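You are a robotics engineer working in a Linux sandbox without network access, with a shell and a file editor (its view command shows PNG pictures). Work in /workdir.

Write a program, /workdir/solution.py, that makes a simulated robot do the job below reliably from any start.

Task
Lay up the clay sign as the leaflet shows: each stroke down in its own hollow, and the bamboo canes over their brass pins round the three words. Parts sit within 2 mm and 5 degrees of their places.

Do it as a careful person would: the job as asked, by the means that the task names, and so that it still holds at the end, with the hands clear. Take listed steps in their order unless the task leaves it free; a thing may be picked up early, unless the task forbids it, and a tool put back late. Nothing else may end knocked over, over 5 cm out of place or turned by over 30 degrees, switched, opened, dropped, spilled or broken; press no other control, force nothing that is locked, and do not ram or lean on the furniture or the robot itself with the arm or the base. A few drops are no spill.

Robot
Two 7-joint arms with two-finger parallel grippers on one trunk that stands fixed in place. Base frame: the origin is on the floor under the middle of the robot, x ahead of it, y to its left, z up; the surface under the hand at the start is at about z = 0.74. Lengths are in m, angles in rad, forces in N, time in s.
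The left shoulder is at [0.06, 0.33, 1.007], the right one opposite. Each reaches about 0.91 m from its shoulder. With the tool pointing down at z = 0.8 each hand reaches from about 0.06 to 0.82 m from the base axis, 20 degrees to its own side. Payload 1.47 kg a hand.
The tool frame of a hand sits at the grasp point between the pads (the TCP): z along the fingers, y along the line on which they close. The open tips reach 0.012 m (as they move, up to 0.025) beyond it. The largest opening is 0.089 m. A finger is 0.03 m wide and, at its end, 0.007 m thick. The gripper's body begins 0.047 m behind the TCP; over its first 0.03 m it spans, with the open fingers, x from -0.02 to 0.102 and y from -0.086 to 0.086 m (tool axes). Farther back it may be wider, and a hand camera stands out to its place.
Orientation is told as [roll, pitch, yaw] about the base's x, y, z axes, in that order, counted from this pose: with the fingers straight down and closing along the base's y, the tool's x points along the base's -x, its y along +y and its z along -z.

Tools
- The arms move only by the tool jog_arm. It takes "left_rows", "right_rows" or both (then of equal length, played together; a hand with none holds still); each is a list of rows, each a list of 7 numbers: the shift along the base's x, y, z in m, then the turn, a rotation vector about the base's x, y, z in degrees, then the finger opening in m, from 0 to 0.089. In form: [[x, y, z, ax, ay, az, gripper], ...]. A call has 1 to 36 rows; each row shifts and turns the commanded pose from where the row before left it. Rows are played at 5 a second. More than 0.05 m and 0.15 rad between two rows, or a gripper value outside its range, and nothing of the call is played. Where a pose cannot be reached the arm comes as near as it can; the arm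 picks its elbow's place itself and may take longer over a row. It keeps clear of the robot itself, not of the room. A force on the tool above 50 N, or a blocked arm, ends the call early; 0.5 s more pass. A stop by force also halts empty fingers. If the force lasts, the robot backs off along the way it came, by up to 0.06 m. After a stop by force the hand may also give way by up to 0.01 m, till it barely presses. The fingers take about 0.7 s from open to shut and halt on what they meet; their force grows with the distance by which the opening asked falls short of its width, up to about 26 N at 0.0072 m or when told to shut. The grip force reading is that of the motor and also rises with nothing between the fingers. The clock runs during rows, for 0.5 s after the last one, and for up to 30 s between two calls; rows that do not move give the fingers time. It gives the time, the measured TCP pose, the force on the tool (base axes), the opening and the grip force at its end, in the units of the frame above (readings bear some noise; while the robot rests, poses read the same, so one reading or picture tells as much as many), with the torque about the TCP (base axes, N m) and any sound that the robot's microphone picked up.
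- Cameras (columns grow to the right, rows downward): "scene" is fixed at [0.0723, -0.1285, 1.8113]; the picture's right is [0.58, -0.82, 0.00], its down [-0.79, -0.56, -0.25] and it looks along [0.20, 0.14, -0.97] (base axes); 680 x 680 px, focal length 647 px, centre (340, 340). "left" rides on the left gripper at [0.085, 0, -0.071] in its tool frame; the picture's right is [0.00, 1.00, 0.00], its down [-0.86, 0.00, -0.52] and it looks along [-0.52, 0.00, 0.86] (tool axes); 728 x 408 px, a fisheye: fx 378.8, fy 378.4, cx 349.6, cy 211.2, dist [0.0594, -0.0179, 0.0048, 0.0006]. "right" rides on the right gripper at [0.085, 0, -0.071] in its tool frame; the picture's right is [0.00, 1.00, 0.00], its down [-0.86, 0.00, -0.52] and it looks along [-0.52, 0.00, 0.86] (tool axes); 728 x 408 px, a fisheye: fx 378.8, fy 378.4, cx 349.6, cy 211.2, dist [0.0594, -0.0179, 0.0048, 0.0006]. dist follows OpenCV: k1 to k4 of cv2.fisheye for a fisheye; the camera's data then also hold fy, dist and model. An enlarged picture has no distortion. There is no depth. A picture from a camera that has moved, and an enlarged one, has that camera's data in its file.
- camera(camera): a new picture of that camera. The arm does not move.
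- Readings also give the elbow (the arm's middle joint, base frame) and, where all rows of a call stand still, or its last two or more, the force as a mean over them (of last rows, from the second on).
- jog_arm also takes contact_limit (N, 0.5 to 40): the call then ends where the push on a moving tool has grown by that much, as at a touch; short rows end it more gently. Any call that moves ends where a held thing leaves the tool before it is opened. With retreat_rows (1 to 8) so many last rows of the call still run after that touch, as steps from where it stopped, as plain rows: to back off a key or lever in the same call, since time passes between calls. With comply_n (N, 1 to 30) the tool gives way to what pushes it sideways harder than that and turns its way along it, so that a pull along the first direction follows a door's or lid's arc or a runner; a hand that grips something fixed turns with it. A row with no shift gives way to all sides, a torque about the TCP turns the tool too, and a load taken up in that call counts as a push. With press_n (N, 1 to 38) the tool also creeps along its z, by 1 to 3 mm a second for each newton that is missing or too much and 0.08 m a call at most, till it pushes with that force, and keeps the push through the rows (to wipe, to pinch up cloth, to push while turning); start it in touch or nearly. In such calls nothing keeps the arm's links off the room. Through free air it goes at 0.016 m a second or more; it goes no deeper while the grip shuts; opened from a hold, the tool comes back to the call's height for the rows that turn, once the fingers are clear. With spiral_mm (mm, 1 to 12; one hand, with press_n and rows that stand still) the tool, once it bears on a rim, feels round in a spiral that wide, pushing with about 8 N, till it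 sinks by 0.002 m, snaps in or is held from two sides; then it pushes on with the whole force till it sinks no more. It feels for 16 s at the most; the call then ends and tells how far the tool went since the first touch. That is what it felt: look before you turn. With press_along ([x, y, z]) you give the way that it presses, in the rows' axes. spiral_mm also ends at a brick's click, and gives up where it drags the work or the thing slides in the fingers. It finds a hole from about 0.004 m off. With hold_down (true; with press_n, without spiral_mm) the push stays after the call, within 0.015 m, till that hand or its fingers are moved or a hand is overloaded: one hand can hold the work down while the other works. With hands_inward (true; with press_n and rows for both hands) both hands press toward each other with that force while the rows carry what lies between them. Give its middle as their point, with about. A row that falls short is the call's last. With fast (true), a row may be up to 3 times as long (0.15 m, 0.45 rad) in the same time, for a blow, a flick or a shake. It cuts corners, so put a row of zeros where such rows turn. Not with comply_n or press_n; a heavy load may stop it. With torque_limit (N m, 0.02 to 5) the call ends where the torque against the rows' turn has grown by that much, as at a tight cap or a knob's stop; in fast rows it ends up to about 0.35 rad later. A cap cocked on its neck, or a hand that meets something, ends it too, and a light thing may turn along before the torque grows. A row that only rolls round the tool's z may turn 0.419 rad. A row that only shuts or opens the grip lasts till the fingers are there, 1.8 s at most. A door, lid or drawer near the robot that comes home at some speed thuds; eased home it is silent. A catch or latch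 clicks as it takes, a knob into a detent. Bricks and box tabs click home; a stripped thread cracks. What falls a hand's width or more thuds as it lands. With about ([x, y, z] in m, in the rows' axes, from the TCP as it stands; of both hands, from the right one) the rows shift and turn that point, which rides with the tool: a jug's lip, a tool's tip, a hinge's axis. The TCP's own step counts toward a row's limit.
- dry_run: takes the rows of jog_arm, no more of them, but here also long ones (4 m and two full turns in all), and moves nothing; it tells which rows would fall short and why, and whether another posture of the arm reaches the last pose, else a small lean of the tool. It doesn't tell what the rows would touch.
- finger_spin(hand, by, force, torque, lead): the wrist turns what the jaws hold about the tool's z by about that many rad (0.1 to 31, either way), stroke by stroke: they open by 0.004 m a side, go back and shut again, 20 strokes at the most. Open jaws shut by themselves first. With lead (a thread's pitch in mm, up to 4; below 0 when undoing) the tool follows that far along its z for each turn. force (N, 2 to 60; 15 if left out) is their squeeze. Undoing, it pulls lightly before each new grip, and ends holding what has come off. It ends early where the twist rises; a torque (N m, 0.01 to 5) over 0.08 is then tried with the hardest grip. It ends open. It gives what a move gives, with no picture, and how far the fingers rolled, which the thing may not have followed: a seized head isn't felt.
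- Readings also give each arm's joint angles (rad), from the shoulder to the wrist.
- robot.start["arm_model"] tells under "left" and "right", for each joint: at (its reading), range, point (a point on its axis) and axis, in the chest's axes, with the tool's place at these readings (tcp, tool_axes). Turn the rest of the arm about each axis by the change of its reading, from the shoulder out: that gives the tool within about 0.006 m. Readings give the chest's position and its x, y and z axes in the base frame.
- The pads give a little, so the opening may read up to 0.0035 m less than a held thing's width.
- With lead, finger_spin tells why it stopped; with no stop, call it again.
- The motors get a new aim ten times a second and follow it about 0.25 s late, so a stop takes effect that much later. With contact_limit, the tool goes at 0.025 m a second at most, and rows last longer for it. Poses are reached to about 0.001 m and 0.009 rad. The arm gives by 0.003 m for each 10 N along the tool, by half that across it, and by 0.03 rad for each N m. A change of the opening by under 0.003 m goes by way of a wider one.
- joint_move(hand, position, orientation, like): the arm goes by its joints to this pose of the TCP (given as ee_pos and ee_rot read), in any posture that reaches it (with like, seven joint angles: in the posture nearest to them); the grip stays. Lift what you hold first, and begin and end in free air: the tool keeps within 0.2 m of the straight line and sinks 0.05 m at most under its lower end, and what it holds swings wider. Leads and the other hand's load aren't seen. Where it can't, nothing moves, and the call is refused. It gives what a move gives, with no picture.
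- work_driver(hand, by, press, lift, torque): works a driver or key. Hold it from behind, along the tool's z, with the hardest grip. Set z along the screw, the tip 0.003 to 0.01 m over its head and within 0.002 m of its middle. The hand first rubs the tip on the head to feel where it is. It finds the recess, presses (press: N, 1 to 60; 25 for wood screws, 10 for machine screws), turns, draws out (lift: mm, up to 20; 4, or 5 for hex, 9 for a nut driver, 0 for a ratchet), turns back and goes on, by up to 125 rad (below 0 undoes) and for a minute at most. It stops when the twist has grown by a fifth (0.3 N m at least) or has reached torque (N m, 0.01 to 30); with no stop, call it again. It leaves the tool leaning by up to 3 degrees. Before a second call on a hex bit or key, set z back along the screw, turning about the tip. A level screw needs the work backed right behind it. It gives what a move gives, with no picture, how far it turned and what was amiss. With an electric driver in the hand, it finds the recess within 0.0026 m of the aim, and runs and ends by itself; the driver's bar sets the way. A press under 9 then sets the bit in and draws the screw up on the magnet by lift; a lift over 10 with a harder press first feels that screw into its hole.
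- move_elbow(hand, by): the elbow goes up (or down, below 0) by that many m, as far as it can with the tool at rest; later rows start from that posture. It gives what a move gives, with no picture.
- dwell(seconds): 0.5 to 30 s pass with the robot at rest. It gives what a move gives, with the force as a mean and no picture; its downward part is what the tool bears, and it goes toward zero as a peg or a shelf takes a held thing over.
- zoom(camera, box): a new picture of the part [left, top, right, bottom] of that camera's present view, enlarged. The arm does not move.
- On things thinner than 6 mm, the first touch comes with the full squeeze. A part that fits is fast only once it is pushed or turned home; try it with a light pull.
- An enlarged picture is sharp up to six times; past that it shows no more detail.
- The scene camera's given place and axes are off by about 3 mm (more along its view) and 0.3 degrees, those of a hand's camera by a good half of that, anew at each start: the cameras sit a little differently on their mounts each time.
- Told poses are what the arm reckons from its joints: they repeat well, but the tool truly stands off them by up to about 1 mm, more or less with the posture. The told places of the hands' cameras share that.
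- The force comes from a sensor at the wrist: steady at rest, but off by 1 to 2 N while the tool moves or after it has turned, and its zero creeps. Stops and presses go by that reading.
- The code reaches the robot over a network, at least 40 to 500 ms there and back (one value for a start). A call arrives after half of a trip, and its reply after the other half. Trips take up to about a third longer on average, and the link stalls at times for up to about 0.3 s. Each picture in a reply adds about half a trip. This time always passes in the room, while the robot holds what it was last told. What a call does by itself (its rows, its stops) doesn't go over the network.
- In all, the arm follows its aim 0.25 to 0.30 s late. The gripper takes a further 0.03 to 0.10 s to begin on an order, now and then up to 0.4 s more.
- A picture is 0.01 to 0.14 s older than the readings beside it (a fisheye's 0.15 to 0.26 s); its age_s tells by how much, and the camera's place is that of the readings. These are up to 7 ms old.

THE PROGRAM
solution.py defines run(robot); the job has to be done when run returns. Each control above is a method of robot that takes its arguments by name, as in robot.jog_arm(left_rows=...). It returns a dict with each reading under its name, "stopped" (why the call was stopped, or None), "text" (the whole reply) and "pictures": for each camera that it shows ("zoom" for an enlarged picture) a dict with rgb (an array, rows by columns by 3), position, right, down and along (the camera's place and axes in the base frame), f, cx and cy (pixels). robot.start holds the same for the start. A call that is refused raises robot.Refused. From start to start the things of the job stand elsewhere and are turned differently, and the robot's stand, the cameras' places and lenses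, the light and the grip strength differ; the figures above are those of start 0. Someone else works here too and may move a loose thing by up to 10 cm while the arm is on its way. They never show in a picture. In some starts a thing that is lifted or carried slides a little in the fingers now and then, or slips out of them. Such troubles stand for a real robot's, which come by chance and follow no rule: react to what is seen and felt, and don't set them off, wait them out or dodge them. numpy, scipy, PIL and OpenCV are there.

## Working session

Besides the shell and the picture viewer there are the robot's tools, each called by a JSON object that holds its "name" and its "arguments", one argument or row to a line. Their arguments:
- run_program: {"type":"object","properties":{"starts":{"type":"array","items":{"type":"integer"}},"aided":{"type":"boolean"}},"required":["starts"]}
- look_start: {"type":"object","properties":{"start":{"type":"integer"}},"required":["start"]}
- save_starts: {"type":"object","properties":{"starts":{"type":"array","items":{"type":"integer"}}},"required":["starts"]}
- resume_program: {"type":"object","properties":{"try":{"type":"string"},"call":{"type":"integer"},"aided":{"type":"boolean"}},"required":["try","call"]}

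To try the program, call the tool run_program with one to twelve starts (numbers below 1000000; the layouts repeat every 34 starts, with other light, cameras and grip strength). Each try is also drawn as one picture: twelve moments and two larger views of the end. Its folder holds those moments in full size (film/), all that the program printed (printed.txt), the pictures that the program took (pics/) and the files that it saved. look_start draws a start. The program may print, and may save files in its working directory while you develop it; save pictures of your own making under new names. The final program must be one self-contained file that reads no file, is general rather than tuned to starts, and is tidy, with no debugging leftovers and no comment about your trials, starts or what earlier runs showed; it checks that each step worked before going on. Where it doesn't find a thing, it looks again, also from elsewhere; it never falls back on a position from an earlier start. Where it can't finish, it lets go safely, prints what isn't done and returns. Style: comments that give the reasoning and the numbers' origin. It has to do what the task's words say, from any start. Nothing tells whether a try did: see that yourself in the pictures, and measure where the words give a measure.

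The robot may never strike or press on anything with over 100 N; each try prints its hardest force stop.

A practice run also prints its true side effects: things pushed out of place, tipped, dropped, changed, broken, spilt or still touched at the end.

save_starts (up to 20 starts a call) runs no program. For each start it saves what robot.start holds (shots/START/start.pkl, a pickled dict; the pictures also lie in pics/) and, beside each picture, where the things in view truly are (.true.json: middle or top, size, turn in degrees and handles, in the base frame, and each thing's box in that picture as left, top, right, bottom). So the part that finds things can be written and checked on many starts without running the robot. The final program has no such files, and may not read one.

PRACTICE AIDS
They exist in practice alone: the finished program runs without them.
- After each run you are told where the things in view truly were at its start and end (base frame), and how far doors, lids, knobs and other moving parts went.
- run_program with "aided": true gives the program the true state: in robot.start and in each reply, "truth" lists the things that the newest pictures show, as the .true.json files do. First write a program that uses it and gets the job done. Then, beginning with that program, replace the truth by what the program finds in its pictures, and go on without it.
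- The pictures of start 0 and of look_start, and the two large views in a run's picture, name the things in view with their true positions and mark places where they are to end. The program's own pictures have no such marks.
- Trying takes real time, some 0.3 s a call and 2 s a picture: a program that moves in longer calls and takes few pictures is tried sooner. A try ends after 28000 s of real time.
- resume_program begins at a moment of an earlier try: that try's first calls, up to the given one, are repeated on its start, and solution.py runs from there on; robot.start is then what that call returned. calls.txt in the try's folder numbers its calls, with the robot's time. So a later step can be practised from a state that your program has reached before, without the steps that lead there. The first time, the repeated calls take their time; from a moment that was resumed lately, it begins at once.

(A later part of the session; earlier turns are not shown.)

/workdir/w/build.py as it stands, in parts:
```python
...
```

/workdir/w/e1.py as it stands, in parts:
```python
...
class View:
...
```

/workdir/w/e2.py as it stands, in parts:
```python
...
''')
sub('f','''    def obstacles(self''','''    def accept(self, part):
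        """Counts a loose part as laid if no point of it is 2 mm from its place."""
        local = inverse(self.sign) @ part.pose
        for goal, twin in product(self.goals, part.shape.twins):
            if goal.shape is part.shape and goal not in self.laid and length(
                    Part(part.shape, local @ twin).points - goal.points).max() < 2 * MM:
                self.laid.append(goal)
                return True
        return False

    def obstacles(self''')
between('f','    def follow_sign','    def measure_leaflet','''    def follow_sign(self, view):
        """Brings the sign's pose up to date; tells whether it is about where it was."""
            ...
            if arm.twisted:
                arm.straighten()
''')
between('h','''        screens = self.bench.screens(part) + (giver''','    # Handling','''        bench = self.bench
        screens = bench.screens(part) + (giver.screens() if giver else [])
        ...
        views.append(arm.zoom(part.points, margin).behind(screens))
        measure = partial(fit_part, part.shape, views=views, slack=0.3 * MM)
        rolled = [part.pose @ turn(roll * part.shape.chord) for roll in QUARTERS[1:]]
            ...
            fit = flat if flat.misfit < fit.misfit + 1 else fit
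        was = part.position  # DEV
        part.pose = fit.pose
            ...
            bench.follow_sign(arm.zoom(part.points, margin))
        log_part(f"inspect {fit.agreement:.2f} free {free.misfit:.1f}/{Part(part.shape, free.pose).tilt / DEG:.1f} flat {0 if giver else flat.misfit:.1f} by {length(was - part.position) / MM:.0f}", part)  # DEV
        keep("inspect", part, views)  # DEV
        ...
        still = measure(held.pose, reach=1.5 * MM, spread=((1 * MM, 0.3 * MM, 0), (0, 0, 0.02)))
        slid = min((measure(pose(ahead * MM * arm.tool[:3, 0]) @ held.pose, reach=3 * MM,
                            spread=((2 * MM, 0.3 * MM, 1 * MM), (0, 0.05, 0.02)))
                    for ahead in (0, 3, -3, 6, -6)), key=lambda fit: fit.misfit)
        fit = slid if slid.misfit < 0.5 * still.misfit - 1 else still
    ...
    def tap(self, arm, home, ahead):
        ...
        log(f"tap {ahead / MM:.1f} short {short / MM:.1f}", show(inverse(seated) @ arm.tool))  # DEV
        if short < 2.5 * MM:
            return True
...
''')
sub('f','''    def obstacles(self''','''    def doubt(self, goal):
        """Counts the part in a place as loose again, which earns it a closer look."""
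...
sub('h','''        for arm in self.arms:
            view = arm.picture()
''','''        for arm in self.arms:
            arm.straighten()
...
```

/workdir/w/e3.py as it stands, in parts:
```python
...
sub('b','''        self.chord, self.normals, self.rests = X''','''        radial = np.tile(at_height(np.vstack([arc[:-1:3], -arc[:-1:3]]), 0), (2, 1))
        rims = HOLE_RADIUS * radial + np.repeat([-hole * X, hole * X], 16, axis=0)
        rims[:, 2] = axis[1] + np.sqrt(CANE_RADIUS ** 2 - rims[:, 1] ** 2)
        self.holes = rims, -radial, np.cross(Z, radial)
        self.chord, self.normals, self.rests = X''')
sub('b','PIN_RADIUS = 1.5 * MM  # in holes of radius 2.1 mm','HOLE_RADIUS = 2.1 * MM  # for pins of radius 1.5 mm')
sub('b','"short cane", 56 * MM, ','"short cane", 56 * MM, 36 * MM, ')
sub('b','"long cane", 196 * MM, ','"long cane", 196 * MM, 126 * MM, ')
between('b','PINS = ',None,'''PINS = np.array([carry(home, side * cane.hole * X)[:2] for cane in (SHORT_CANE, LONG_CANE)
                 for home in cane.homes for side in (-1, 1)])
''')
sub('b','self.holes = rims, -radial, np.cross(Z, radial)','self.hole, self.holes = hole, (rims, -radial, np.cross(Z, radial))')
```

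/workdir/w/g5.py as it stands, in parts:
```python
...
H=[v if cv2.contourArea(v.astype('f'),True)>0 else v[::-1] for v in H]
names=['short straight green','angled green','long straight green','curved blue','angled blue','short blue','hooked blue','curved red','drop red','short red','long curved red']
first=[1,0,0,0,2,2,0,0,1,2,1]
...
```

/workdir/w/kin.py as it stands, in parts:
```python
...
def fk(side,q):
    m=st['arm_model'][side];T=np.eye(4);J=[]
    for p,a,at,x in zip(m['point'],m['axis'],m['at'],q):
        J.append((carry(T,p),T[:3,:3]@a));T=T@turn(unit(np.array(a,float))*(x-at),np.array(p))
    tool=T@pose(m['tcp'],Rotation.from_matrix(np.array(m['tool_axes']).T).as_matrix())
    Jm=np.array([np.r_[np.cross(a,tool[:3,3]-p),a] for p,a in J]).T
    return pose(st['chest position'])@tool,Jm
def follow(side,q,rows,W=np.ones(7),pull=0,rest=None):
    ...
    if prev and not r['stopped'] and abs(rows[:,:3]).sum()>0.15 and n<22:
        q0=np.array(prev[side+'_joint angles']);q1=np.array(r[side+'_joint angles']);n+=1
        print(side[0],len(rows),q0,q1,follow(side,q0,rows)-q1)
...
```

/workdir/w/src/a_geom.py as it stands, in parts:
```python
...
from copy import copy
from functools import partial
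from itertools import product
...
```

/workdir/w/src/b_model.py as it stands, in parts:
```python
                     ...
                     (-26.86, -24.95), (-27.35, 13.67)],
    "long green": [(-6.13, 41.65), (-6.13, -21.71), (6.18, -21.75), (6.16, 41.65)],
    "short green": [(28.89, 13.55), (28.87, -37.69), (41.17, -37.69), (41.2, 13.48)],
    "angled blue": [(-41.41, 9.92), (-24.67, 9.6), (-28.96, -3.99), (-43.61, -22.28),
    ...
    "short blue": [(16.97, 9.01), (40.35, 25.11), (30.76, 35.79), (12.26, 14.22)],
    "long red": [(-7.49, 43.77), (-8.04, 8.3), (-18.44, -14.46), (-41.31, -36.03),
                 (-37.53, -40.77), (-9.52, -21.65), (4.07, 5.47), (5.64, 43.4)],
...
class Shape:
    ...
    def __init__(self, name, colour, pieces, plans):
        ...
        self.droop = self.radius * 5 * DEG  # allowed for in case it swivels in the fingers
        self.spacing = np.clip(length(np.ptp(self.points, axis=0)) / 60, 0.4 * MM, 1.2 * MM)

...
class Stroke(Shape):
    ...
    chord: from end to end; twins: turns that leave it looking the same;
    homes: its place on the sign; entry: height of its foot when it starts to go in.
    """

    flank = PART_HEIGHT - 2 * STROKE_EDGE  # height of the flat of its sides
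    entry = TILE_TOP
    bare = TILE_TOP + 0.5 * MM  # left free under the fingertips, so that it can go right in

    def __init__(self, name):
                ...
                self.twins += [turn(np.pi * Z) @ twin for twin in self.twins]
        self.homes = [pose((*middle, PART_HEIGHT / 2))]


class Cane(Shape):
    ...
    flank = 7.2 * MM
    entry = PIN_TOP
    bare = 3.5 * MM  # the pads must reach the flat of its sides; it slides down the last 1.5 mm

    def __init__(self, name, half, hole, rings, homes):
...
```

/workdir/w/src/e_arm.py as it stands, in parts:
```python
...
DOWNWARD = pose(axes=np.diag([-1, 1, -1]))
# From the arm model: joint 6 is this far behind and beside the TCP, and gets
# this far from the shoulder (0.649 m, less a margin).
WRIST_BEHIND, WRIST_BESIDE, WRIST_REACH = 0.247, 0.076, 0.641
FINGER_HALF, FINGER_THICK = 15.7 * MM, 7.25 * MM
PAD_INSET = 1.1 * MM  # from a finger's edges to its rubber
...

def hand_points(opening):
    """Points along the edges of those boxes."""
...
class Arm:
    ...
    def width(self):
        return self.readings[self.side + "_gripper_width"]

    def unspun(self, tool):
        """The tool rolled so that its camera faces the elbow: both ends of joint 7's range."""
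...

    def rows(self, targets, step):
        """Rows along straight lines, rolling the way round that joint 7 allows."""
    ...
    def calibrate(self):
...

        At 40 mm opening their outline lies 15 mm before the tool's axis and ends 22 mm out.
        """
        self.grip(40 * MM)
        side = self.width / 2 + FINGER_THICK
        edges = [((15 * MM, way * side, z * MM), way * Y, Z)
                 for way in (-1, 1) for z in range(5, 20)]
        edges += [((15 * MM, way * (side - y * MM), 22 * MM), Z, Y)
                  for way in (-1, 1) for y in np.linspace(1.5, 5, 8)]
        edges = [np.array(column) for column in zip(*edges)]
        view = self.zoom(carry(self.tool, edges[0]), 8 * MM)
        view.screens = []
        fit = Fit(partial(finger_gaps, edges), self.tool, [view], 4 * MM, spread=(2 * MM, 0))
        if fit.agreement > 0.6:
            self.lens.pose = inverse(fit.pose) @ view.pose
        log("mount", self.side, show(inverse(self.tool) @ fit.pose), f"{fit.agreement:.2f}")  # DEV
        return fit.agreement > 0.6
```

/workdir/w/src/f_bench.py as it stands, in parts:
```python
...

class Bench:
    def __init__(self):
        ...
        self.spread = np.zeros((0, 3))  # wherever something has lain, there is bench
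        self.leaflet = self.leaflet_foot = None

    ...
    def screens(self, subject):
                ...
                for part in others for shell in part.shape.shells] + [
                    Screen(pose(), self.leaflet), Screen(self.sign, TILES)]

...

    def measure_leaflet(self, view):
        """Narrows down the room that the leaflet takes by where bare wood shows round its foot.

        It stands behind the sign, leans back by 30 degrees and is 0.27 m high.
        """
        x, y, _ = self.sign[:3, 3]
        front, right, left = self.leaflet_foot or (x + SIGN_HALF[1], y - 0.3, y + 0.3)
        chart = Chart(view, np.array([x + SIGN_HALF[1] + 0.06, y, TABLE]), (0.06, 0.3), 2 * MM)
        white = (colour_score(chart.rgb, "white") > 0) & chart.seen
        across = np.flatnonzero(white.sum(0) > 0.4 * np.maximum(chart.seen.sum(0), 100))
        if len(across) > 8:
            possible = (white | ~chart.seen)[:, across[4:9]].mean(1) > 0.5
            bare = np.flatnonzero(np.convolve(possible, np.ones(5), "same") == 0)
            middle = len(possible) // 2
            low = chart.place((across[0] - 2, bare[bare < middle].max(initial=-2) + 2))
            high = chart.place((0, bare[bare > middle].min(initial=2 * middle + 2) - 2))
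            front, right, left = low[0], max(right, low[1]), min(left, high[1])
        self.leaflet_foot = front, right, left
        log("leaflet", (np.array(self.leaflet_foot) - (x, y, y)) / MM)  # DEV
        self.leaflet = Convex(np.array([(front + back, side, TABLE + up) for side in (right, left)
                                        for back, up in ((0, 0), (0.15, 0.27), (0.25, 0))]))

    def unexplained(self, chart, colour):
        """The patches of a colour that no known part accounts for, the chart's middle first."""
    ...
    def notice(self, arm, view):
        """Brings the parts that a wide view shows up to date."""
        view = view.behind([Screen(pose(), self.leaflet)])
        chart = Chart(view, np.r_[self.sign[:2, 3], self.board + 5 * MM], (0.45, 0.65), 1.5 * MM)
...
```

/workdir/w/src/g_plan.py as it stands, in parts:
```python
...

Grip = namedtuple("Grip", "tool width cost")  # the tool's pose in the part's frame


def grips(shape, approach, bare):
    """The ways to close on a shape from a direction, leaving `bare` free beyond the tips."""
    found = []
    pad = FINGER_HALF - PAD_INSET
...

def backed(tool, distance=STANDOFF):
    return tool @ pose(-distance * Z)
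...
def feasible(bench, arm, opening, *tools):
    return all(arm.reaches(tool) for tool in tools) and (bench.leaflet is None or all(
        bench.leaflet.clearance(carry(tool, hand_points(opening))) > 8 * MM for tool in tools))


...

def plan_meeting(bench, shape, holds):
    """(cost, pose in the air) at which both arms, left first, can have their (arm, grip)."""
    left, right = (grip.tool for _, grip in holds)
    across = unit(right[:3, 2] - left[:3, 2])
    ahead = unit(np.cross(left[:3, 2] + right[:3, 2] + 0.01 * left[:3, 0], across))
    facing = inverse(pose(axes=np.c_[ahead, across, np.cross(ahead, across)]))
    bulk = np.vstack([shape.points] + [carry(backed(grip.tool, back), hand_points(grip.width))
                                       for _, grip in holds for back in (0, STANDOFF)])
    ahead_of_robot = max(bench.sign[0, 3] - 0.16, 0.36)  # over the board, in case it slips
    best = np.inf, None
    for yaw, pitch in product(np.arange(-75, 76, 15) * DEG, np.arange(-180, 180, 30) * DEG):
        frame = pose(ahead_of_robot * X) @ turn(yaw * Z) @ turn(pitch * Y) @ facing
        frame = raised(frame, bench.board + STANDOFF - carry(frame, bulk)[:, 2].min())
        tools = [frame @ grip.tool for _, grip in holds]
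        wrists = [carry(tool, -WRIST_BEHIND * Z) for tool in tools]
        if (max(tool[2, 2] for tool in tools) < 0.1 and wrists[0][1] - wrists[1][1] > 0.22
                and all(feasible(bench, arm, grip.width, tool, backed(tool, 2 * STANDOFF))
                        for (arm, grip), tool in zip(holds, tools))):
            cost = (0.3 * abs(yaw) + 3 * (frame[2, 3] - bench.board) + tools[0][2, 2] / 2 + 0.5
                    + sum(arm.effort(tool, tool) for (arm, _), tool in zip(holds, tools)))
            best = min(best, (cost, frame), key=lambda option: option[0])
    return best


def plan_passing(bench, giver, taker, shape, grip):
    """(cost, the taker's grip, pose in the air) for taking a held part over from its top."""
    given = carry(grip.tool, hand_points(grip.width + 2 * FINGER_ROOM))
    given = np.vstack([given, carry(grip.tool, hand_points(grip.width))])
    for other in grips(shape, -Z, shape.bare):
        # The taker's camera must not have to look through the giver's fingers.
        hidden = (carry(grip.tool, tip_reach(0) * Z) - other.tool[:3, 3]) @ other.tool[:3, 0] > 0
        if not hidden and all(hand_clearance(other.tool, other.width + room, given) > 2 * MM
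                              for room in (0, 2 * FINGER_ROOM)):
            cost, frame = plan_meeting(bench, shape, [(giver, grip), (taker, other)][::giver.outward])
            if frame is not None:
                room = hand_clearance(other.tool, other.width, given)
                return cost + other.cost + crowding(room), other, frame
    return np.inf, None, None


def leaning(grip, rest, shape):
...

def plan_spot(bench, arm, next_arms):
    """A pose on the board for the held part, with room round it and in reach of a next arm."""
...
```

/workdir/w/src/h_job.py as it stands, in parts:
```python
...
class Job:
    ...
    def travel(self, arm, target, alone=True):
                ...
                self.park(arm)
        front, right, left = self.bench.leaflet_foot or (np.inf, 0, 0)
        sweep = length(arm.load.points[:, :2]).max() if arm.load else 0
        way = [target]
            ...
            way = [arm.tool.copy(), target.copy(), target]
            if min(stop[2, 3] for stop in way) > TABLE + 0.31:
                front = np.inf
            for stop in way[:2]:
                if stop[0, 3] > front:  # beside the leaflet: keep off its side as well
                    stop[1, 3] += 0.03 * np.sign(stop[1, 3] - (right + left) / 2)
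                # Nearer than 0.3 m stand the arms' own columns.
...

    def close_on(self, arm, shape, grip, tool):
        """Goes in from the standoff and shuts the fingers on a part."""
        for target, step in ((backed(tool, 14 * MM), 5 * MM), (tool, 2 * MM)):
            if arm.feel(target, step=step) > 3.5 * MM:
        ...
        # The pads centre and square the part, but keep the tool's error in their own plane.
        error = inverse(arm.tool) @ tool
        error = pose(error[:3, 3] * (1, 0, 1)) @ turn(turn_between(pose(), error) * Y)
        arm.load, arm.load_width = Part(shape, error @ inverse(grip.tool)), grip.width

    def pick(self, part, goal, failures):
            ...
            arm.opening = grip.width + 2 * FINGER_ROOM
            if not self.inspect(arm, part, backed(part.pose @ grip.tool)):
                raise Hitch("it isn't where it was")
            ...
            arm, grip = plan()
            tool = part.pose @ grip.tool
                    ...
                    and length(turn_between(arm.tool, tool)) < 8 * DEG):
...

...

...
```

```bash
cd /workdir/w; cp -r src src_v3; cat > e4.py <<'E'
from ed import *
# ---- arm
sub('e','''# From the arm model: joint 6 is this far behind and beside the TCP, and gets
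# this far from the shoulder (0.649 m, less a margin).
WRIST_BEHIND, WRIST_BESIDE, WRIST_REACH = 0.247, 0.076, 0.641
''','''# From the arm model: the links from joint to joint, the kink in the forearm,
# and how far joint 6 is behind and beside the TCP.
UPPER_ARM, FOREARM, FOREARM_KINK = 0.298, 0.351, 0.222
WRIST_BEHIND, WRIST_BESIDE = 0.247, 0.076
FOLDED, STRETCHED = 0.15, 0.641  # from the shoulder to joint 6: 0.134 and 0.649 less margins
''')
between('e','    def unspun(self','    def rows(self','''    def forearm(self, tool):
        """With the elbow on top, the directions up the forearm and square to it, outward."""
        x, y, z = carry(tool, -WRIST_BEHIND * Z) - self.shoulder
        outward, out = unit(np.array([x, y, 0])), np.hypot(x, y) - WRIST_BESIDE
        span = np.hypot(out, z)
        corner = np.arccos(min((span ** 2 + FOREARM ** 2 - UPPER_ARM ** 2) / (2 * span * FOREARM), 1))
        rise = corner + FOREARM_KINK - np.arctan2(z, out)
        return np.sin(rise) * Z - np.cos(rise) * outward, np.cos(rise) * Z + np.sin(rise) * outward

    def spin(self, tool):
        """The tool's roll from where its camera faces the forearm and joint 7 is at its ends."""
        x, y, _ = self.forearm(tool)[0] @ tool[:3, :3]
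        return np.arctan2(-y, x) % (2 * np.pi)

    def unspun(self, tool):
        return tool @ turn(-self.spin(tool) * Z)

    def reaches(self, tool):
        """Within reach, off the arm's own column and out of the parked other arm's way.

        The wrist stays bent outward; if it went straight, joints 5 and 7 would whirl.
        """
        wrist = carry(self.unspun(tool), (WRIST_BESIDE, 0, -WRIST_BEHIND))
        outermost = carry(tool, [(0, 0, 0), (0.09, 0, -0.08)])
        along, outward = np.dot(self.forearm(tool), -tool[:3, 2])
        return (FOLDED < length(wrist - self.shoulder) < STRETCHED
                and length((outermost - self.shoulder)[:, :2]).min() > 0.15
                and self.outward * tool[1, 3] > -0.22
                and along < np.cos(20 * DEG) and outward > 0
                and abs(self.spin(tool) - np.pi) < 165 * DEG)

    def effort(self, start, end):
        """A cost for the way between two poses and for ending near the wrist's limits."""
        return (0.3 * length(end[:3, 3] - start[:3, 3])
                + 0.1 * abs(self.spin(end) - self.spin(start))
                + max(abs(self.spin(end) - np.pi) - 135 * DEG, 0)
                + max(0.45 + self.forearm(end)[1] @ end[:3, 2], 0))

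''')
between('e','''        At 40 mm opening their outline''',None,'''        At 40 mm opening their outline lies 15 mm before the tool's axis and ends 22 mm out.
        Dark things behind them mislead, so the hand rolls on and the brightest of
        each pixel is kept, till two rounds agree.
        """
        self.grip(40 * MM)
        side = self.width / 2 + FINGER_THICK
        edges = [((15 * MM, way * side, z * MM), way * Y, Z)
                 for way in (-1, 1) for z in range(5, 20)]
        edges += [((15 * MM, way * (side - y * MM), 22 * MM), Z, Y)
                  for way in (-1, 1) for y in np.linspace(1.5, 5, 8)]
        edges = [np.array(column) for column in zip(*edges)]
        roll = turn(np.copysign(25 * DEG, np.pi - self.spin(self.tool)) * Z)
        brightest, last_place = 0, np.inf
        for _ in range(6):
            self.move(self.tool @ roll)
            view = self.zoom(carry(self.tool, edges[0]), 8 * MM)
            view.rgb = brightest = np.maximum(view.rgb, brightest)
            view.screens = []
            fit = Fit(partial(finger_gaps, edges), self.tool, [view], 4 * MM, spread=(2 * MM, 0))
            mount = inverse(fit.pose) @ view.pose
            log("mount", self.side, show(inverse(self.tool) @ fit.pose), f"{fit.agreement:.2f}")  # DEV
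            if fit.agreement > 0.8 and length(mount[:3, 3] - last_place) < 0.5 * MM:
                self.lens.pose = mount
                return
            last_place = mount[:3, 3]
        print(f"The {self.side} camera keeps its told place: its fingers can't be made out.")
''')
sub('e','def hand_points(opening):','@lru_cache\ndef hand_points(opening):')
sub('a','from functools import partial','from functools import lru_cache, partial')
# ---- model
sub('b','HOLE_RADIUS = 2.1 * MM  # for','HOLE_RADIUS = 2 * MM   # for')
sub('b','''    homes: its place on the sign; entry: height of its foot when it starts to go in.
''','''    homes: its place on the sign; entry: height of its foot when it starts to go in;
    marks: the points by which its seat is judged; blur: how vague its edges look.
''')
sub('b','''    entry = TILE_TOP
''','''    entry = TILE_TOP
    blur = 0.03 * MM
''')
sub('b','''    entry = PIN_TOP
''','''    entry = PIN_TOP
    blur = 0.08 * MM
''')
sub('b','''        self.homes = [pose((*middle, PART_HEIGHT / 2))]
''','''        self.homes, self.marks = [pose((*middle, PART_HEIGHT / 2))], self.skin
''')
sub('b','''        rims = HOLE_RADIUS * radial + np.repeat([-hole * X, hole * X], 16, axis=0)
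''','''        self.marks = np.array([-hole * X, hole * X])
        rims = HOLE_RADIUS * radial + np.repeat(self.marks, 16, axis=0)
''')
sub('b','self.hole, self.holes = hole, (rims, -radial, np.cross(Z, radial))','self.holes = rims, -radial, np.cross(Z, radial)')
between('b','PINS = np.array',None,'''PINS = np.vstack([carry(home, cane.marks)[:, :2] for cane in SHAPES[-2:] for home in cane.homes])
''')
sub('b','''        self.spacing = np.clip''','''        self.leeway = 1.8 * MM + self.radius * 0.2 * DEG  # the task's 2 mm; lenses err in angle
        self.spacing = np.clip''')
# ---- bench
between('f','    def accept(self','    def doubt','''    def accept(self, part):
        """Counts a loose part as laid if it is in its place."""
        shape, local = part.shape, inverse(self.sign) @ part.pose
        for goal, twin in product(self.goals, shape.twins):
            gaps = length(carry(local @ twin, shape.marks) - carry(goal.pose, shape.marks))
            if goal.shape is shape and goal not in self.laid and gaps.max() < shape.leeway:
                self.laid.append(goal)
                return True
        return False

''')
sub('f','class Bench:','''class Leaflet:
    """The leaflet's stand, by the x of its front and the y of its sides.

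    The sheet leans back by 30 degrees up to 0.27 m. Its foot is 0.19 m deep and
    may touch the wall, and its prop stands 0.07 m in from the sides.
    """

    def __init__(self, front, right, left):
        def solid(section, margin):
            return Convex(np.array([(front + back, side, TABLE + up) for back, up in section
                                    for side in (right + margin, left - margin)]))

        self.front, self.right, self.left = front, right, left
        whole = [(0, 0), (0.15, 0.27), (0.19, 0.27), (0.19, 0)]
        self.screen = Screen(pose(), solid(whole, 0))
        sheet = solid([(0, 0), (0.15, 0.27), (0.165, 0.27), (0.015, 0)], 0)
        wall = solid(list(product((0.19, 1), (-1, 2))), -2)
        self.solids = [sheet, solid(whole, 0.06), wall]

    def clearance(self, points):
        return min(solid.clearance(points) for solid in self.solids)


class Bench:''')
sub('f','self.leaflet = self.leaflet_foot = None','self.leaflet = None')
sub('f','Screen(pose(), self.leaflet), Screen(self.sign','self.leaflet.screen, Screen(self.sign')
sub('f','view.behind([Screen(pose(), self.leaflet)])','view.behind([self.leaflet.screen])')
between('f','    def measure_leaflet','    def unexplained','''    def measure_leaflet(self, view):
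        """Finds the leaflet behind the sign; it may be wherever no bare wood shows."""
        x, y, _ = self.sign[:3, 3]
        front, right, left = x + SIGN_HALF[1], y - 0.3, y + 0.3
        chart = Chart(view, np.array([front + 0.06, y, TABLE]), (0.06, 0.3), 2 * MM)
        white = (colour_score(chart.rgb, "white") > 0) & chart.seen
        across = np.flatnonzero(white.sum(0) > 0.4 * np.maximum(chart.seen.sum(0), 100))
        if len(across) > 8:
            possible = (white | ~chart.seen)[:, across[4:9]].mean(1) > 0.5
            bare = np.flatnonzero(np.convolve(possible, np.ones(5), "same") == 0)
            middle = len(possible) // 2
            ends = (bare[bare < middle].max(initial=-2) + 2,
                    bare[bare > middle].min(initial=2 * middle + 2) - 2)
            front = chart.place((across[0] - 2, 0))[0]
            # Where its width is taken, the sheet has risen by 15 mm.
            right, left = (view.nearer(pose(chart.place((across[6], end))), 15 * MM)[1, 3]
                           for end in ends)
        self.leaflet = Leaflet(front, right, left)
        log("leaflet", (np.array([front, right, left]) - (x, y, y)) / MM)  # DEV

''')
# ---- plan
sub('g','''Grip = namedtuple("Grip", "tool width cost")  # the tool's pose in the part's frame
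''','''# The tool's pose in the frame of the held part, and how it is canted from that when it closes.
Grip = namedtuple("Grip", "tool width cost cant", defaults=[pose()])
''')
sub('g','''    return all(arm.reaches(tool) for tool in tools) and (bench.leaflet is None or all(
        bench.leaflet.clearance(carry(tool, hand_points(opening))) > 8 * MM for tool in tools))
''','''    hand = hand_points(round(opening, 3))
    return all(arm.reaches(tool) for tool in tools) and (bench.leaflet is None or all(
        bench.leaflet.clearance(carry(tool, hand)) > 8 * MM for tool in tools))
''')
between('g','def plan_meeting','def plan_spot','''def plan_meeting(bench, shape, holds):
    """(cost, pose in the air) at which both arms, left first, can have their (arm, grip)."""
    left, right = (grip.tool for _, grip in holds)
    across = unit(right[:3, 2] - left[:3, 2])
    ahead = unit(np.cross(left[:3, 2] + right[:3, 2] + 0.01 * left[:3, 0], across))
    facing = inverse(pose(axes=np.c_[ahead, across, np.cross(ahead, across)]))
    bulk = np.vstack([shape.points] + [carry(backed(grip.tool, back), hand_points(grip.width))
                                       for _, grip in holds for back in (0, STANDOFF)])
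    # Low over the board in case it slips, but far enough out for the wrists to clear the trunk.
    place = pose(max(bench.sign[0, 3] - 0.16, 0.42) * X)
    options = []
    for yaw, pitch in product(np.arange(-75, 76, 15) * DEG, np.arange(-180, 180, 20) * DEG):
        frame = place @ turn(yaw * Z) @ turn(pitch * Y) @ facing
        frame = raised(frame, bench.board + STANDOFF - carry(frame, bulk)[:, 2].min())
        wrists = [carry(frame @ tool, -WRIST_BEHIND * Z) for tool in (left, right)]
        upward = (frame @ left)[2, 2]
        if upward < 0.1 and wrists[0][1] - wrists[1][1] > 0.22:
            options.append((0.3 * abs(yaw) + 3 * (frame[2, 3] - bench.board) + (upward + 1) / 2,
                            frame))

    def strain(frame):
        tools = [(arm, frame @ grip.tool) for arm, grip in holds]
        if bench.leaflet.clearance(carry(frame, shape.points)) < 0.02 or not all(
                feasible(bench, arm, WIDEST, tool, backed(tool, 3 * STANDOFF))
                for arm, tool in tools):
            return np.inf
        return 2 * sum(arm.effort(tool, tool) for arm, tool in tools)

    return cheapest(options, strain)


def plan_passing(bench, giver, taker, shape, grip):
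    """(cost, the taker's grip, pose in the air) for taking a held part over from its top."""
    given = carry(grip.tool, hand_points(grip.width + 2 * FINGER_ROOM))
    given = np.vstack([given, carry(grip.tool, hand_points(grip.width))])
    tried = set()
    for other in grips(shape, (0, 0, -1), shape.bare):
        # The taker's camera must not have to look through the giver's fingers.
        hidden = (carry(grip.tool, tip_reach(0) * Z) - other.tool[:3, 3]) @ other.tool[:3, 0] > 0
        if not hidden and heading_of(other) not in tried and all(
                hand_clearance(other.tool, other.width + room, given) > 2 * MM
                for room in (0, 2 * FINGER_ROOM)):
            tried.add(heading_of(other))
            holds = [(giver, grip), (taker, other)][::giver.outward]
            cost, frame = plan_meeting(bench, shape, holds)
            if frame is not None:
                room = hand_clearance(other.tool, other.width, given)
                return cost + other.cost + crowding(room), other, frame
    return np.inf, None, None


def leaning(square, rest, shape):
    """Grips with the hand leant over, to reach farther or nearer or to keep off the leaflet.

    Of each heading, the best and the outermost of the square grips are leant.
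    The pads undo a cant as they close; a pitch stays, so it means a detour.
    """
    floor = (shape.points @ rest).max() - 2 * MM
    for heading in {heading_of(grip) for grip in square}:
        alike = [grip for grip in square if heading_of(grip) == heading]
        along = [grip.tool[:3, 3] @ heading for grip in alike]
        for index, pitch, roll in product({0, np.argmin(along), np.argmax(along)},
                                          np.arange(-30, 31, 10) * DEG,
                                          np.arange(-20, 21, 5) * DEG):
            grip = alike[index]
            tips = (tip_reach(grip.width) - 3 * MM) * Z
            tool, cant = grip.tool @ turn(pitch * Y, tips), turn(roll * X, tips)
            hand = carry(tool @ cant, hand_points(grip.width + 2 * FINGER_ROOM))
            sunk = max((hand @ rest).max() - floor, 0)
            cost = DETOUR * bool(pitch) + 2 * abs(pitch) + 40 * roll ** 2 + sunk / (3 * MM)
            yield Grip(pose(-sunk * rest) @ tool, grip.width, grip.cost + cost, cant)


def plan_pick(bench, arms, part, goal, chance):
    """The (arm, grip) to take a part with; chance() varies the choice after failures."""
    obstacles = bench.obstacles(part, without=part)

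    def options(candidates):
        tools = [(grip, part.pose @ grip.tool @ grip.cant) for grip in candidates]
        return [(grip.cost + arm.effort(arm.tool, tool) + chance(), (arm, grip))
                for grip, tool in tools for arm in arms if arm.reaches(tool)]

    def taking(choice):
        arm, grip = choice
        tool, opening = part.pose @ grip.tool @ grip.cant, grip.width + 2 * FINGER_ROOM
        if angle(tool[:3, 2], -Z) > STEEPEST or not feasible(bench, arm, opening, tool,
                                                             backed(tool), raised(tool)):
            return np.inf
        return crowding(hand_clearance(tool, opening, obstacles))

    def taking_on(choice):
        (arm, grip), cost = choice, taking(choice)
        if cost == np.inf:
            return cost
        if part.upright:
            return cost + min(plan_laying(bench, arm, part, goal, grip)[0], DETOUR)
        return cost + min(plan_passing(bench, arm, arms[arm is arms[0]], part.shape, grip)[0],
                          3 * DETOUR)

    square = grips(part.shape, tuple(part.rest()), part.shape.bare if part.upright else 2 * MM)
    choice = (cheapest(options(square), taking_on)[1]
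              or cheapest(options(leaning(square, part.rest(), part.shape)), taking)[1])
    if choice is None:
        raise Hitch("neither hand can reach it")
    return choice


''')
sub('g','''def grips(shape, approach, bare):
    """The ways to close on a shape from a direction, leaving `bare` free beyond the tips."""
''','''@lru_cache
def grips(shape, approach, bare):
    """The ways to close on a shape from a direction, leaving `bare` free beyond the tips."""
''')
sub('g','def backed(tool','''def heading_of(grip):
    return tuple(grip.tool[:3, 0].round(2))


def backed(tool''')
# ---- job
sub('h','''        front, right, left = self.bench.leaflet_foot or (np.inf, 0, 0)
''','''        leaflet = self.bench.leaflet
''')
sub('h','''            if min(stop[2, 3] for stop in way) > TABLE + 0.31:
                front = np.inf
''','''            low = min(stop[2, 3] for stop in way) < TABLE + 0.31
            front = leaflet.front if leaflet and low else np.inf
''')
sub('h','(right + left) / 2)','self.bench.sign[1, 3])')
between('h','        measure = partial(fit_part, part.shape, views=views','        was = part.position','''        measure = partial(fit_part, part.shape, views=views, slack=0.3 * MM,
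                          blur=0.1 * MM if giver else part.shape.blur)
        fit = measure(part.pose, reach=8 * MM, spread=(0.01, 0.1))
        free = first = fit  # DEV
        if not giver:  # unless the pictures clearly deny it, it lies flat, the same side up
            limit = 0.7 * fit.misfit - 0.5
            for frame in (part.pose @ turn(roll * part.shape.chord) for roll in QUARTERS[1:]):
                if Part(part.shape, frame).tilt < STEEPEST:
                    rolled = measure(frame, reach=8 * MM, spread=(0.01, 0.1))
                    fit = rolled if rolled.misfit < min(limit, fit.misfit) else fit
            free = fit  # DEV
            flat = measure(Part(part.shape, fit.pose).levelled(), reach=1.5 * MM,
                           spread=(0.01, (0, 0, 0.1)))
            fit = flat if flat.misfit < 1.3 * fit.misfit + 1 else fit
''')
sub('h','f"inspect {fit.agreement:.2f} free','f"inspect {fit.agreement:.2f} {"" if free is first else f"ROLLED {first.misfit:.1f} "}free')
between('h','    def close_on','        for target, step in','''    def close_on(self, arm, part, grip):
        """Goes in from the standoff and shuts the fingers on a part."""
        tool = part.pose @ grip.tool @ grip.cant
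''')
sub('h','error = inverse(arm.tool) @ tool\n','error = inverse(arm.tool) @ part.pose @ grip.tool\n')
sub('h','Part(shape, error @ inverse(grip.tool))','Part(part.shape, error @ inverse(grip.tool))')
sub('h','backed(part.pose @ grip.tool)):','backed(part.pose @ grip.tool @ grip.cant)):')
sub('h','            tool = part.pose @ grip.tool\n','            tool = part.pose @ grip.tool @ grip.cant\n')
sub('h','show(grip.tool @ DOWNWARD))  # DEV\n            if (arm','show(grip.tool @ grip.cant @ DOWNWARD))  # DEV\n            if (arm')
sub('h','self.close_on(arm, part.shape, grip, tool)','self.close_on(arm, part, grip)')
sub('h','self.close_on(taker, shape, grip, part.pose @ grip.tool)','self.close_on(taker, part, grip)')
sub('h','if short < 2.5 * MM:','if short < shape.entry / 2:')
sub('h','down in its place, no point of it 1.8 mm off.','down in its place.')
sub('h','fit.pose, goal.shape.points)','fit.pose, goal.shape.marks)')
sub('h','gap < 1.8 * MM','gap < goal.shape.leeway')
sub('h','''            arm.straighten()
            view = arm.picture()
''','''            view = arm.picture()
''')
sub('h','''            arm.calibrate()
            if self.bench.sign is None:
                self.bench.locate_sign(arm.picture())
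        if self.bench.sign is None:
            self.find_sign()
''','''            arm.calibrate()
            arm.straighten()
        self.find_sign()
''')
E
python e4.py; python --version; python build.py
```

```text
Python 3.13.15
1975 lines
```

```bash
cd /workdir/w; cat > e5.py <<'E'
from ed import *
sub('f','        self.leaflet = None\n','        self.leaflet = Leaflet(0.45, -1, 1)  # till it is seen: anywhere beyond the hands\n')
sub('g','''    return all(arm.reaches(tool) for tool in tools) and (bench.leaflet is None or all(
        bench.leaflet.clearance(carry(tool, hand)) > 8 * MM for tool in tools))
''','''    return all(arm.reaches(tool) and bench.leaflet.clearance(carry(tool, hand)) > 8 * MM
               for tool in tools)
''')
sub('h','''        leaflet = self.bench.leaflet
''','')
sub('h','leaflet.front if leaflet and low','self.bench.leaflet.front if low')
sub('h','''        slid = min((measure(pose(ahead * MM * arm.tool[:3, 0]) @ held.pose, reach=3 * MM,
                            spread=((2 * MM, 0.3 * MM, 1 * MM), (0, 0.05, 0.02)))
''','''        loose = (2 * MM, 0.5 * MM, 1 * MM), (0, 0.05, max(1 * MM / shape.radius, 0.02))
        slid = min((measure(pose(ahead * MM * arm.tool[:3, 0]) @ held.pose, reach=3 * MM,
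                            spread=loose)
''')
E
python e5.py; cat > mock.py <<'E'
"""Kinematics-only run of the job's planning and paths."""
from kin import *
from t23 import truth
import time,sys
NAMES={'long straight green':'long green','short straight green':'short green','long curved red':'long red','short bamboo cane':'short cane'}
LIM=np.array([[-3.054,3.054],[-2.03,2.03],[-3.054,3.054],[-.05,3.16],[-3.054,3.054],[-1.66,3.11],[-3.054,3.054]])
M={s:[(unit(np.array(a,float)),np.array(p),at) for p,a,at in zip(m['point'],m['axis'],m['at'])] for s,m in st['arm_model'].items() if s in('left','right')}
T0={s:pose(st['arm_model'][s]['tcp'],Rotation.from_matrix(np.array(st['arm_model'][s]['tool_axes']).T).as_matrix()) for s in M}
def fk(side,q):
    R=np.eye(3);t=np.array(st['chest position']);A=[];P=[]
    for (a,p,at),x in zip(M[side],q):
        A.append(R@a);P.append(R@p+t);r=cv2.Rodrigues(a*(x-at))[0];t=t+R@(p-r@p);R=R@r
    T=pose(t,R)@T0[side];A=np.array(A);P=np.array(P)
    return T,np.c_[np.cross(A,T[:3,3]-P),A].T,P
def solve(side,q,cmd,n=2):
    for i in range(n):
        T,J,P=fk(side,q);e=np.r_[(cmd-T)[:3,3],turn_between(T,cmd)];d=np.linalg.pinv(J)@e;q=q+d/max(1,abs(d).max()/.4)
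    return q,P
class Mock:
    class Refused(Exception): pass
    def __init__(s):
        s.start=dict(st);s.q={h:np.array(st[h+'_joint angles']) for h in M};s.cmd={h:fk(h,s.q[h])[0] for h in M};s.w={h:.089 for h in M};s.t=0;s.notes={};s.what=''
        s.start.update(s.read())
    def read(s):
        r=dict(time=s.t,stopped=None)
        for h in M: r.update({h+'_ee_pos':s.cmd[h][:3,3].copy(),h+'_ee_rot':Rotation.from_matrix((s.cmd[h]@DOWNWARD)[:3,:3]).as_euler('xyz'),h+'_joint angles':s.q[h],h+'_gripper_width':s.w[h]})
        return r
    def note(s,k,v,h):
        import traceback
        key=(s.what,k,h[0],'.'.join(f.name for f in traceback.extract_stack() if 'h_job' in f.filename and f.name not in('attempt','bring')))
        if v<s.notes.get(key,(9e9,))[0]: s.notes[key]=(round(v,2),show(s.cmd[h]@DOWNWARD).round().astype(int))
    def jog_arm(s,left_rows=None,right_rows=None,**kw):
        h='left' if left_rows else 'right';arm=s.job.arms[h=='right'];o=s.job.other(arm)
        for row in np.array(left_rows or right_rows):
            s.w[h]=row[6] or s.closed;s.t+=.2
            if not row[:6].any(): continue
            c=s.cmd[h];s.cmd[h]=c=pose(row[:3])@turn(row[3:6]*DEG,c[:3,3])@c
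            s.q[h],P=solve(h,s.q[h],c)
            over=np.minimum(s.q[h]-LIM[:,0],LIM[:,1]-s.q[h])
            if over.min()<0: s.note(f'j{over.argmin()+1}',over.min(),h)
            hand=carry(c,hand_points(round(s.w[h],3)));load=carry(c,arm.load.points[::5]) if arm.load else hand[:0];both=np.vstack([hand,load])
            cl=s.job.bench.leaflet.clearance(both)
            if cl<5*MM: s.note('leaflet',cl/MM,h)
            if length((o.tool-c)[:3,3])<.4:
                cl=hand_clearance(o.tool,o.width,hand[::3])
                if cl<1*MM: s.note('hands',cl/MM,h)
            if arm.load and abs(row[:2]).max()>.008 and load[:,2].min()<.772: s.note('low',(load[:,2].min()-.768)/MM,h)
            if both[:,0].min()<.14: s.note('trunk',both[:,0].min(),h)
        return s.read()
    def joint_move(s,hand,position,orientation,like):
        s.q[hand]=solve(hand,np.array(like,float),s.cmd[hand],20)[0];s.t+=1.5
        return s.read()
def trial(seed):
    rng=np.random.default_rng(seed);r=Mock();job=r.job=Job(r);b=job.bench;T=truth(seed%34)
    c=[t for t in T if 'sign' in t['name']][0]['centre'];b.sign=pose((*c[:2],.7542))@turn(-np.pi/2*Z);b.leaflet=Leaflet(c[0]+.118,c[1]-.214,c[1]+.214)
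    for t in T:
        if 'sign' in t['name']: continue
        n=t['name']
        for a,z in NAMES.items(): n=n.replace(a,z)
        sh=named(n);yaw=t['yaw']+90*(n=='short cane' and t['size'][1]>t['size'][0])
        F=turn(yaw*DEG*Z)
        if t['tilt']>60: rs=[x for x in sh.rests if abs(x[2])<.5];F=F@turn(aligning(rs[rng.integers(len(rs))],-Z))
        elif t['tilt']>2:
            d=np.array(t['centre'])-c;out=np.sign(d[1])*Y if abs(d[1])>.38 else np.sign(d[0])*X
            F=(F@turn(t['tilt']*DEG*X*np.sign(F[:3,0]@np.cross(Z,out)))) if n=='short cane' else turn(t['tilt']*DEG*np.cross(Z,out))@F
        mid=(sh.points.min(0)+sh.points.max(0))/2
        b.loose.append(Part(sh,pose(t['centre'])@F@pose(-mid)))
    for dx in (.13,.17): b.loose.append(Part(LONG_CANE,pose((c[0]-dx,c[1]+rng.uniform(-.04,.04),.7532))@turn(np.pi/2*Z)))
    b.spread=np.vstack([p.points for p in b.loose]);longs=b.loose[-2:];b.loose=b.loose[:-2]
    def inspect(arm,part,tool,giver=None):
        arm.move(job.aside(arm,tool)) if giver else job.travel(arm,job.aside(arm,tool))
        arm.move(tool,rest=3);return True
    job.inspect=inspect;job.sight=lambda arm:True;job.in_place=lambda v,g:True;b.follow_sign=lambda v:True
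    info=[]
    old=job.close_on
    def close_on(arm,part,grip):
        r.closed=grip.width
        lean=angle((grip.tool@grip.cant)[:3,2],part.rest())/DEG
        if lean>1 and part in b.loose: info.append(f'{r.what} lean {lean:.0f}/{length(turn_between(pose(),grip.cant))/DEG:.0f}')
        old(arm,part,grip)
    job.close_on=close_on
    olds=job.set_down;job.set_down=lambda a,g:(info.append('down'),olds(a,g))
    for a in job.arms: a.zoom=lambda *a:None;a.move(a.tool@turn(np.copysign(.9,np.pi-a.spin(a.tool))*Z));a.straighten()
    t0=time.time()
    for g in b.goals:
        if g.shape is LONG_CANE: b.loose+=longs;longs=[]
        r.what=g.shape.name.replace(' stroke','');t1=time.time()
        try:
            for i in range(4):
                job.attempt(g,0)
                if g in b.laid: break
            else: info.append(r.what+' NEVER')
        except Hitch as e:
            info.append(f'{r.what} HITCH {e}');b.laid.append(g)
            for a in job.arms: a.load=None
        if time.time()-t1>6: info.append(f'{r.what} slow {time.time()-t1:.0f}')
    print(seed,f'{r.t:.0f}s',[i for i in info if i!='down'],'downs',info.count('down'),flush=True)
    for k,v in r.notes.items(): print('    ',*k,*v)
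if __name__=='__main__':
    from multiprocessing import Pool
    with Pool(2) as p: p.map(trial,eval(sys.argv[1]),1)
E
export OMP_NUM_THREADS=1 OPENBLAS_NUM_THREADS=1; time python mock.py "range(34)"
```

```text
0 325s [] downs 0
     short cane trunk l pick.travel 0.11 [ 181 -194  820    0    0  130]
     short cane trunk l pick 0.14 [ 208 -185  820    0    0  130]
2 324s [] downs 0
1 367s ['short blue slow 22'] downs 1
3 317s [] downs 0
     short red j1 l lay.travel -0.01 [500 -52 816   0   0 145]
     short red j1 l lay.insert.tap -0.04 [500 -52 782   0   0 145]
     short red j1 l lay.let_go -0.03 [500 -52 788   0   0 145]
     short red j1 l lay -0.1 [ 430 -101  827    0    0  145]
5 326s [] downs 0
4 368s ['short cane slow 10', 'short cane slow 13'] downs 0
     curved blue leaflet l lay.travel -6.52 [727 401 817   0   0 108]
6 338s ['short cane slow 9'] downs 0
7 310s [] downs 0
     short green leaflet l pick 0.43 [636 394 815   0   0 142]
     short red j1 l lay.travel -0.05 [550 -52 816   0   0 145]
     short red j1 l lay.insert.tap -0.06 [550 -52 782   0   0 145]
     short red j1 l lay.let_go -0.06 [550 -52 788   0   0 145]
     short red j1 l lay -0.11 [ 480 -101  827    0    0  145]
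8 302s [] downs 0
     short cane trunk l pick.travel 0.14 [ 203 -190  819    0    0  113]
10 311s [] downs 0
9 434s ['curved blue slow 8', 'short cane slow 11'] downs 4
     short blue j1 r set_down.lower -0.03 [547  15 766   0   0 171]
     short blue j1 r set_down.lower.let_go -0.03 [547  15 772   0   0 171]
12 331s ['long green lean 20/0'] downs 1
11 357s ['drop red slow 37'] downs 1
13 345s ['short cane slow 7'] downs 0
     drop red trunk l pick.travel 0.14 [210  48 821   0   0 132]
15 326s ['short red lean 10/10'] downs 1
16 325s ['short green lean 21/5', 'angled blue lean 5/5'] downs 1
     angled blue trunk l pick 0.1 [ 259  492  816   18    9 -124]
     angled blue trunk l pick.close_on 0.11 [ 265  491  799   18    9 -124]
17 327s [] downs 1
14 381s ['short red lean 15/15', 'drop red slow 41'] downs 2
     short blue j1 r lay.travel -0.29 [701 -22 816   0   0 139]
     short blue j1 r lay.insert.tap -0.29 [701 -22 809   0   0 139]
     short blue j1 r lay.let_go -0.3 [701 -22 827   0   0 139]
     short blue j1 r lay -0.16 [676 -35 827   0   0 139]
19 334s ['drop red lean 10/10'] downs 0
     hooked blue trunk l pick.travel 0.1 [ 169 -121  821    0    0   63]
     hooked blue trunk l pick 0.12 [ 188 -142  821    0    0   63]
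18 320s [] downs 0
     angled blue trunk l pick 0.14 [244 470 824   0   0 -28]
     angled blue trunk l pick.close_on 0.14 [244 470 776   0   0 -28]
20 326s [] downs 0
21 338s ['drop red slow 19'] downs 0
     short red j1 l lay.insert.tap -0.02 [500  -2 785   0   0 145]
     short red j1 l lay.let_go -0.01 [500  -2 788   0   0 145]
     short red j1 l lay -0.06 [430 -51 827   0   0 145]
     short cane trunk l pick.travel 0.1 [ 173 -132  819    0    0  124]
     short cane trunk l pick 0.13 [ 201 -125  819    0    0  124]
23 347s ['curved blue lean 10/10'] downs 1
24 373s ['short green lean 20/20', 'short red slow 10', 'short cane lean 10/10', 'short cane slow 12'] downs 2
     short cane j1 r lay -0.1 [538 101 825   0   0   0]
25 334s [] downs 1
     short red j1 l lay.travel -0.2 [600 -52 816   0   0 145]
     short red j1 l lay.insert.tap -0.21 [600 -52 782   0   0 145]
     short red j1 l lay.let_go -0.21 [600 -52 788   0   0 145]
     short red j1 l lay -0.25 [ 530 -101  827    0    0  145]
     drop red j1 l pick.travel.park.travel -0.12 [516 -66 838   0   0 149]
26 339s ['curved red slow 6'] downs 1
22 392s ['short green lean 25/15', 'short blue NEVER', 'short blue slow 105'] downs 5
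27 357s [] downs 3
     long green leaflet l pick 3.13 [ 610  365  821    0    0 -172]
     drop red j1 r lay.travel -0.09 [533  72 815   0   0 -66]
     drop red j1 r lay.insert.tap -0.11 [533  72 784   0   0 -66]
     drop red j1 r lay.let_go -0.1 [533  72 794   0   0 -66]
     drop red j1 r lay -0.28 [618  77 827   0   0 -66]
     short cane j1 r pick.travel.park.travel -0.19 [583  77 827   0   0 -66]
28 330s [] downs 0
29 384s ['curved red slow 7', 'short cane slow 6'] downs 1
31 330s [] downs 0
32 321s [] downs 0
     short cane trunk r pick 0.1 [223 216 816  15   0 -73]
     short cane trunk r pick.close_on 0.1 [224 217 812  15   0 -73]
30 352s ['drop red slow 43'] downs 1
     short cane trunk l pick.travel 0.12 [ 177 -175  819    0    0   90]
33 313s ['short red lean 10/10'] downs 0
real	7m21.563s
user	14m18.810s
sys	0m5.016s
```

```bash
cd /workdir/w; cat > t24.py <<'E'
from vk import *
import subprocess
print(subprocess.run("grep -l move_elbow /workdir/runs/*/calls.txt; grep -h -i elbow /workdir/runs/010*/printed.txt | cut -c1-260 | head",shell=True,capture_output=True,text=True).stdout)
from scipy.optimize import least_squares
k=[k for k in kept('11.19') if k['tag']=='wide' and k['n']==24][0];v=k['get']()[0]
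for name,u in (('pole',(1380-728,265)),('col',(1373-728,80)),('col2',(1262-728,382))):
    for z in (0.74,0.70):
        print(name,z,least_squares(lambda p:v.project(np.r_[p,z])-u,[0.1,0]).x.round(3))
E
python t24.py; cat /workdir/runs/010*/printed.txt | cut -c1-220 | head -30
```

```text
/workdir/runs/010_start15/calls.txt
elbow 1.8 [0.49, -0.365, -0.133, 2.115, -0.047, 1.388, -2.766] [0.789, -0.267, -0.127, 2.04, -0.035, 1.365, -2.468] [0.4127, 0.2092, 1.0666] [0.3812, -0.0892, 1.0628] None
right_elbow: [0.0459, -0.3541, 1.3031]
elbow 2.8 [0.492, -0.365, -0.134, 2.114, -0.049, 1.388, -2.765] [0.789, -0.267, -0.127, 2.04, -0.035, 1.365, -2.468] [0.4127, 0.2095, 1.067] [0.3811, -0.0892, 1.0627] None

pole 0.74 [-0.12  0.01]
pole 0.7 [-0.17  0.04]
col 0.74 [ 0.06 -0.33]
col 0.7 [ 0.02 -0.33]
col2 0.74 [0.04 0.35]
col2 0.7 [0.   0.42]
start 0.0 [1.473, -0.63, -0.841, 2.089, -0.457, 1.511, -2.374] [0.789, -0.267, -0.127, 2.04, -0.035, 1.365, -2.468] [0.4127, 0.2095, 1.0669] [0.3812, -0.0892, 1.0627] None
elbow 1.8 [0.49, -0.365, -0.133, 2.115, -0.047, 1.388, -2.766] [0.789, -0.267, -0.127, 2.04, -0.035, 1.365, -2.468] [0.4127, 0.2092, 1.0666] [0.3812, -0.0892, 1.0628] None
time: 1.8
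left_ee_pos: [0.4127, 0.2092, 1.0666]
left_ee_rot: [0.0, 0.0, 0.0]
left_ft_force: [-0.2, 0.4, -0.2]
left_moment: [-0.07, -0.02, 0.0]
left_gripper_width: 0.0889
left_grip_force: 0.0
left_join ... es: [0.789, -0.267, -0.127, 2.04, -0.035, 1.365, -2.468]
right_elbow: [0.0459, -0.3541, 1.3031]
chest position: [0.0001, -0.0001, 1.007]
chest axes: [[1.0, 0.0, 0.0], [0.0, 1.0, 0.0], [0.0, 0.0, 1.0]]
elbow 2.8 [0.492, -0.365, -0.134, 2.114, -0.049, 1.388, -2.765] [0.789, -0.267, -0.127, 2.04, -0.035, 1.365, -2.468] [0.4127, 0.2095, 1.067] [0.3811, -0.0892, 1.0627] None
joint 3.9 [0.492, -0.365, -0.134, 2.114, -0.049, 1.389, -2.765] [0.705, -0.265, -0.054, 2.04, -0.014, 1.365, -2.485] [0.4128, 0.2095, 1.0669] [0.3813, -0.0893, 1.0627] None
jog 5.0 [0.485, -0.234, -0.166, 1.997, -0.038, 1.377, -2.808] [0.684, -0.154, -0.087, 1.932, -0.012, 1.363, -2.541] [0.4532, 0.2097, 1.0672] [0.4211, -0.0888, 1.0628] None
```

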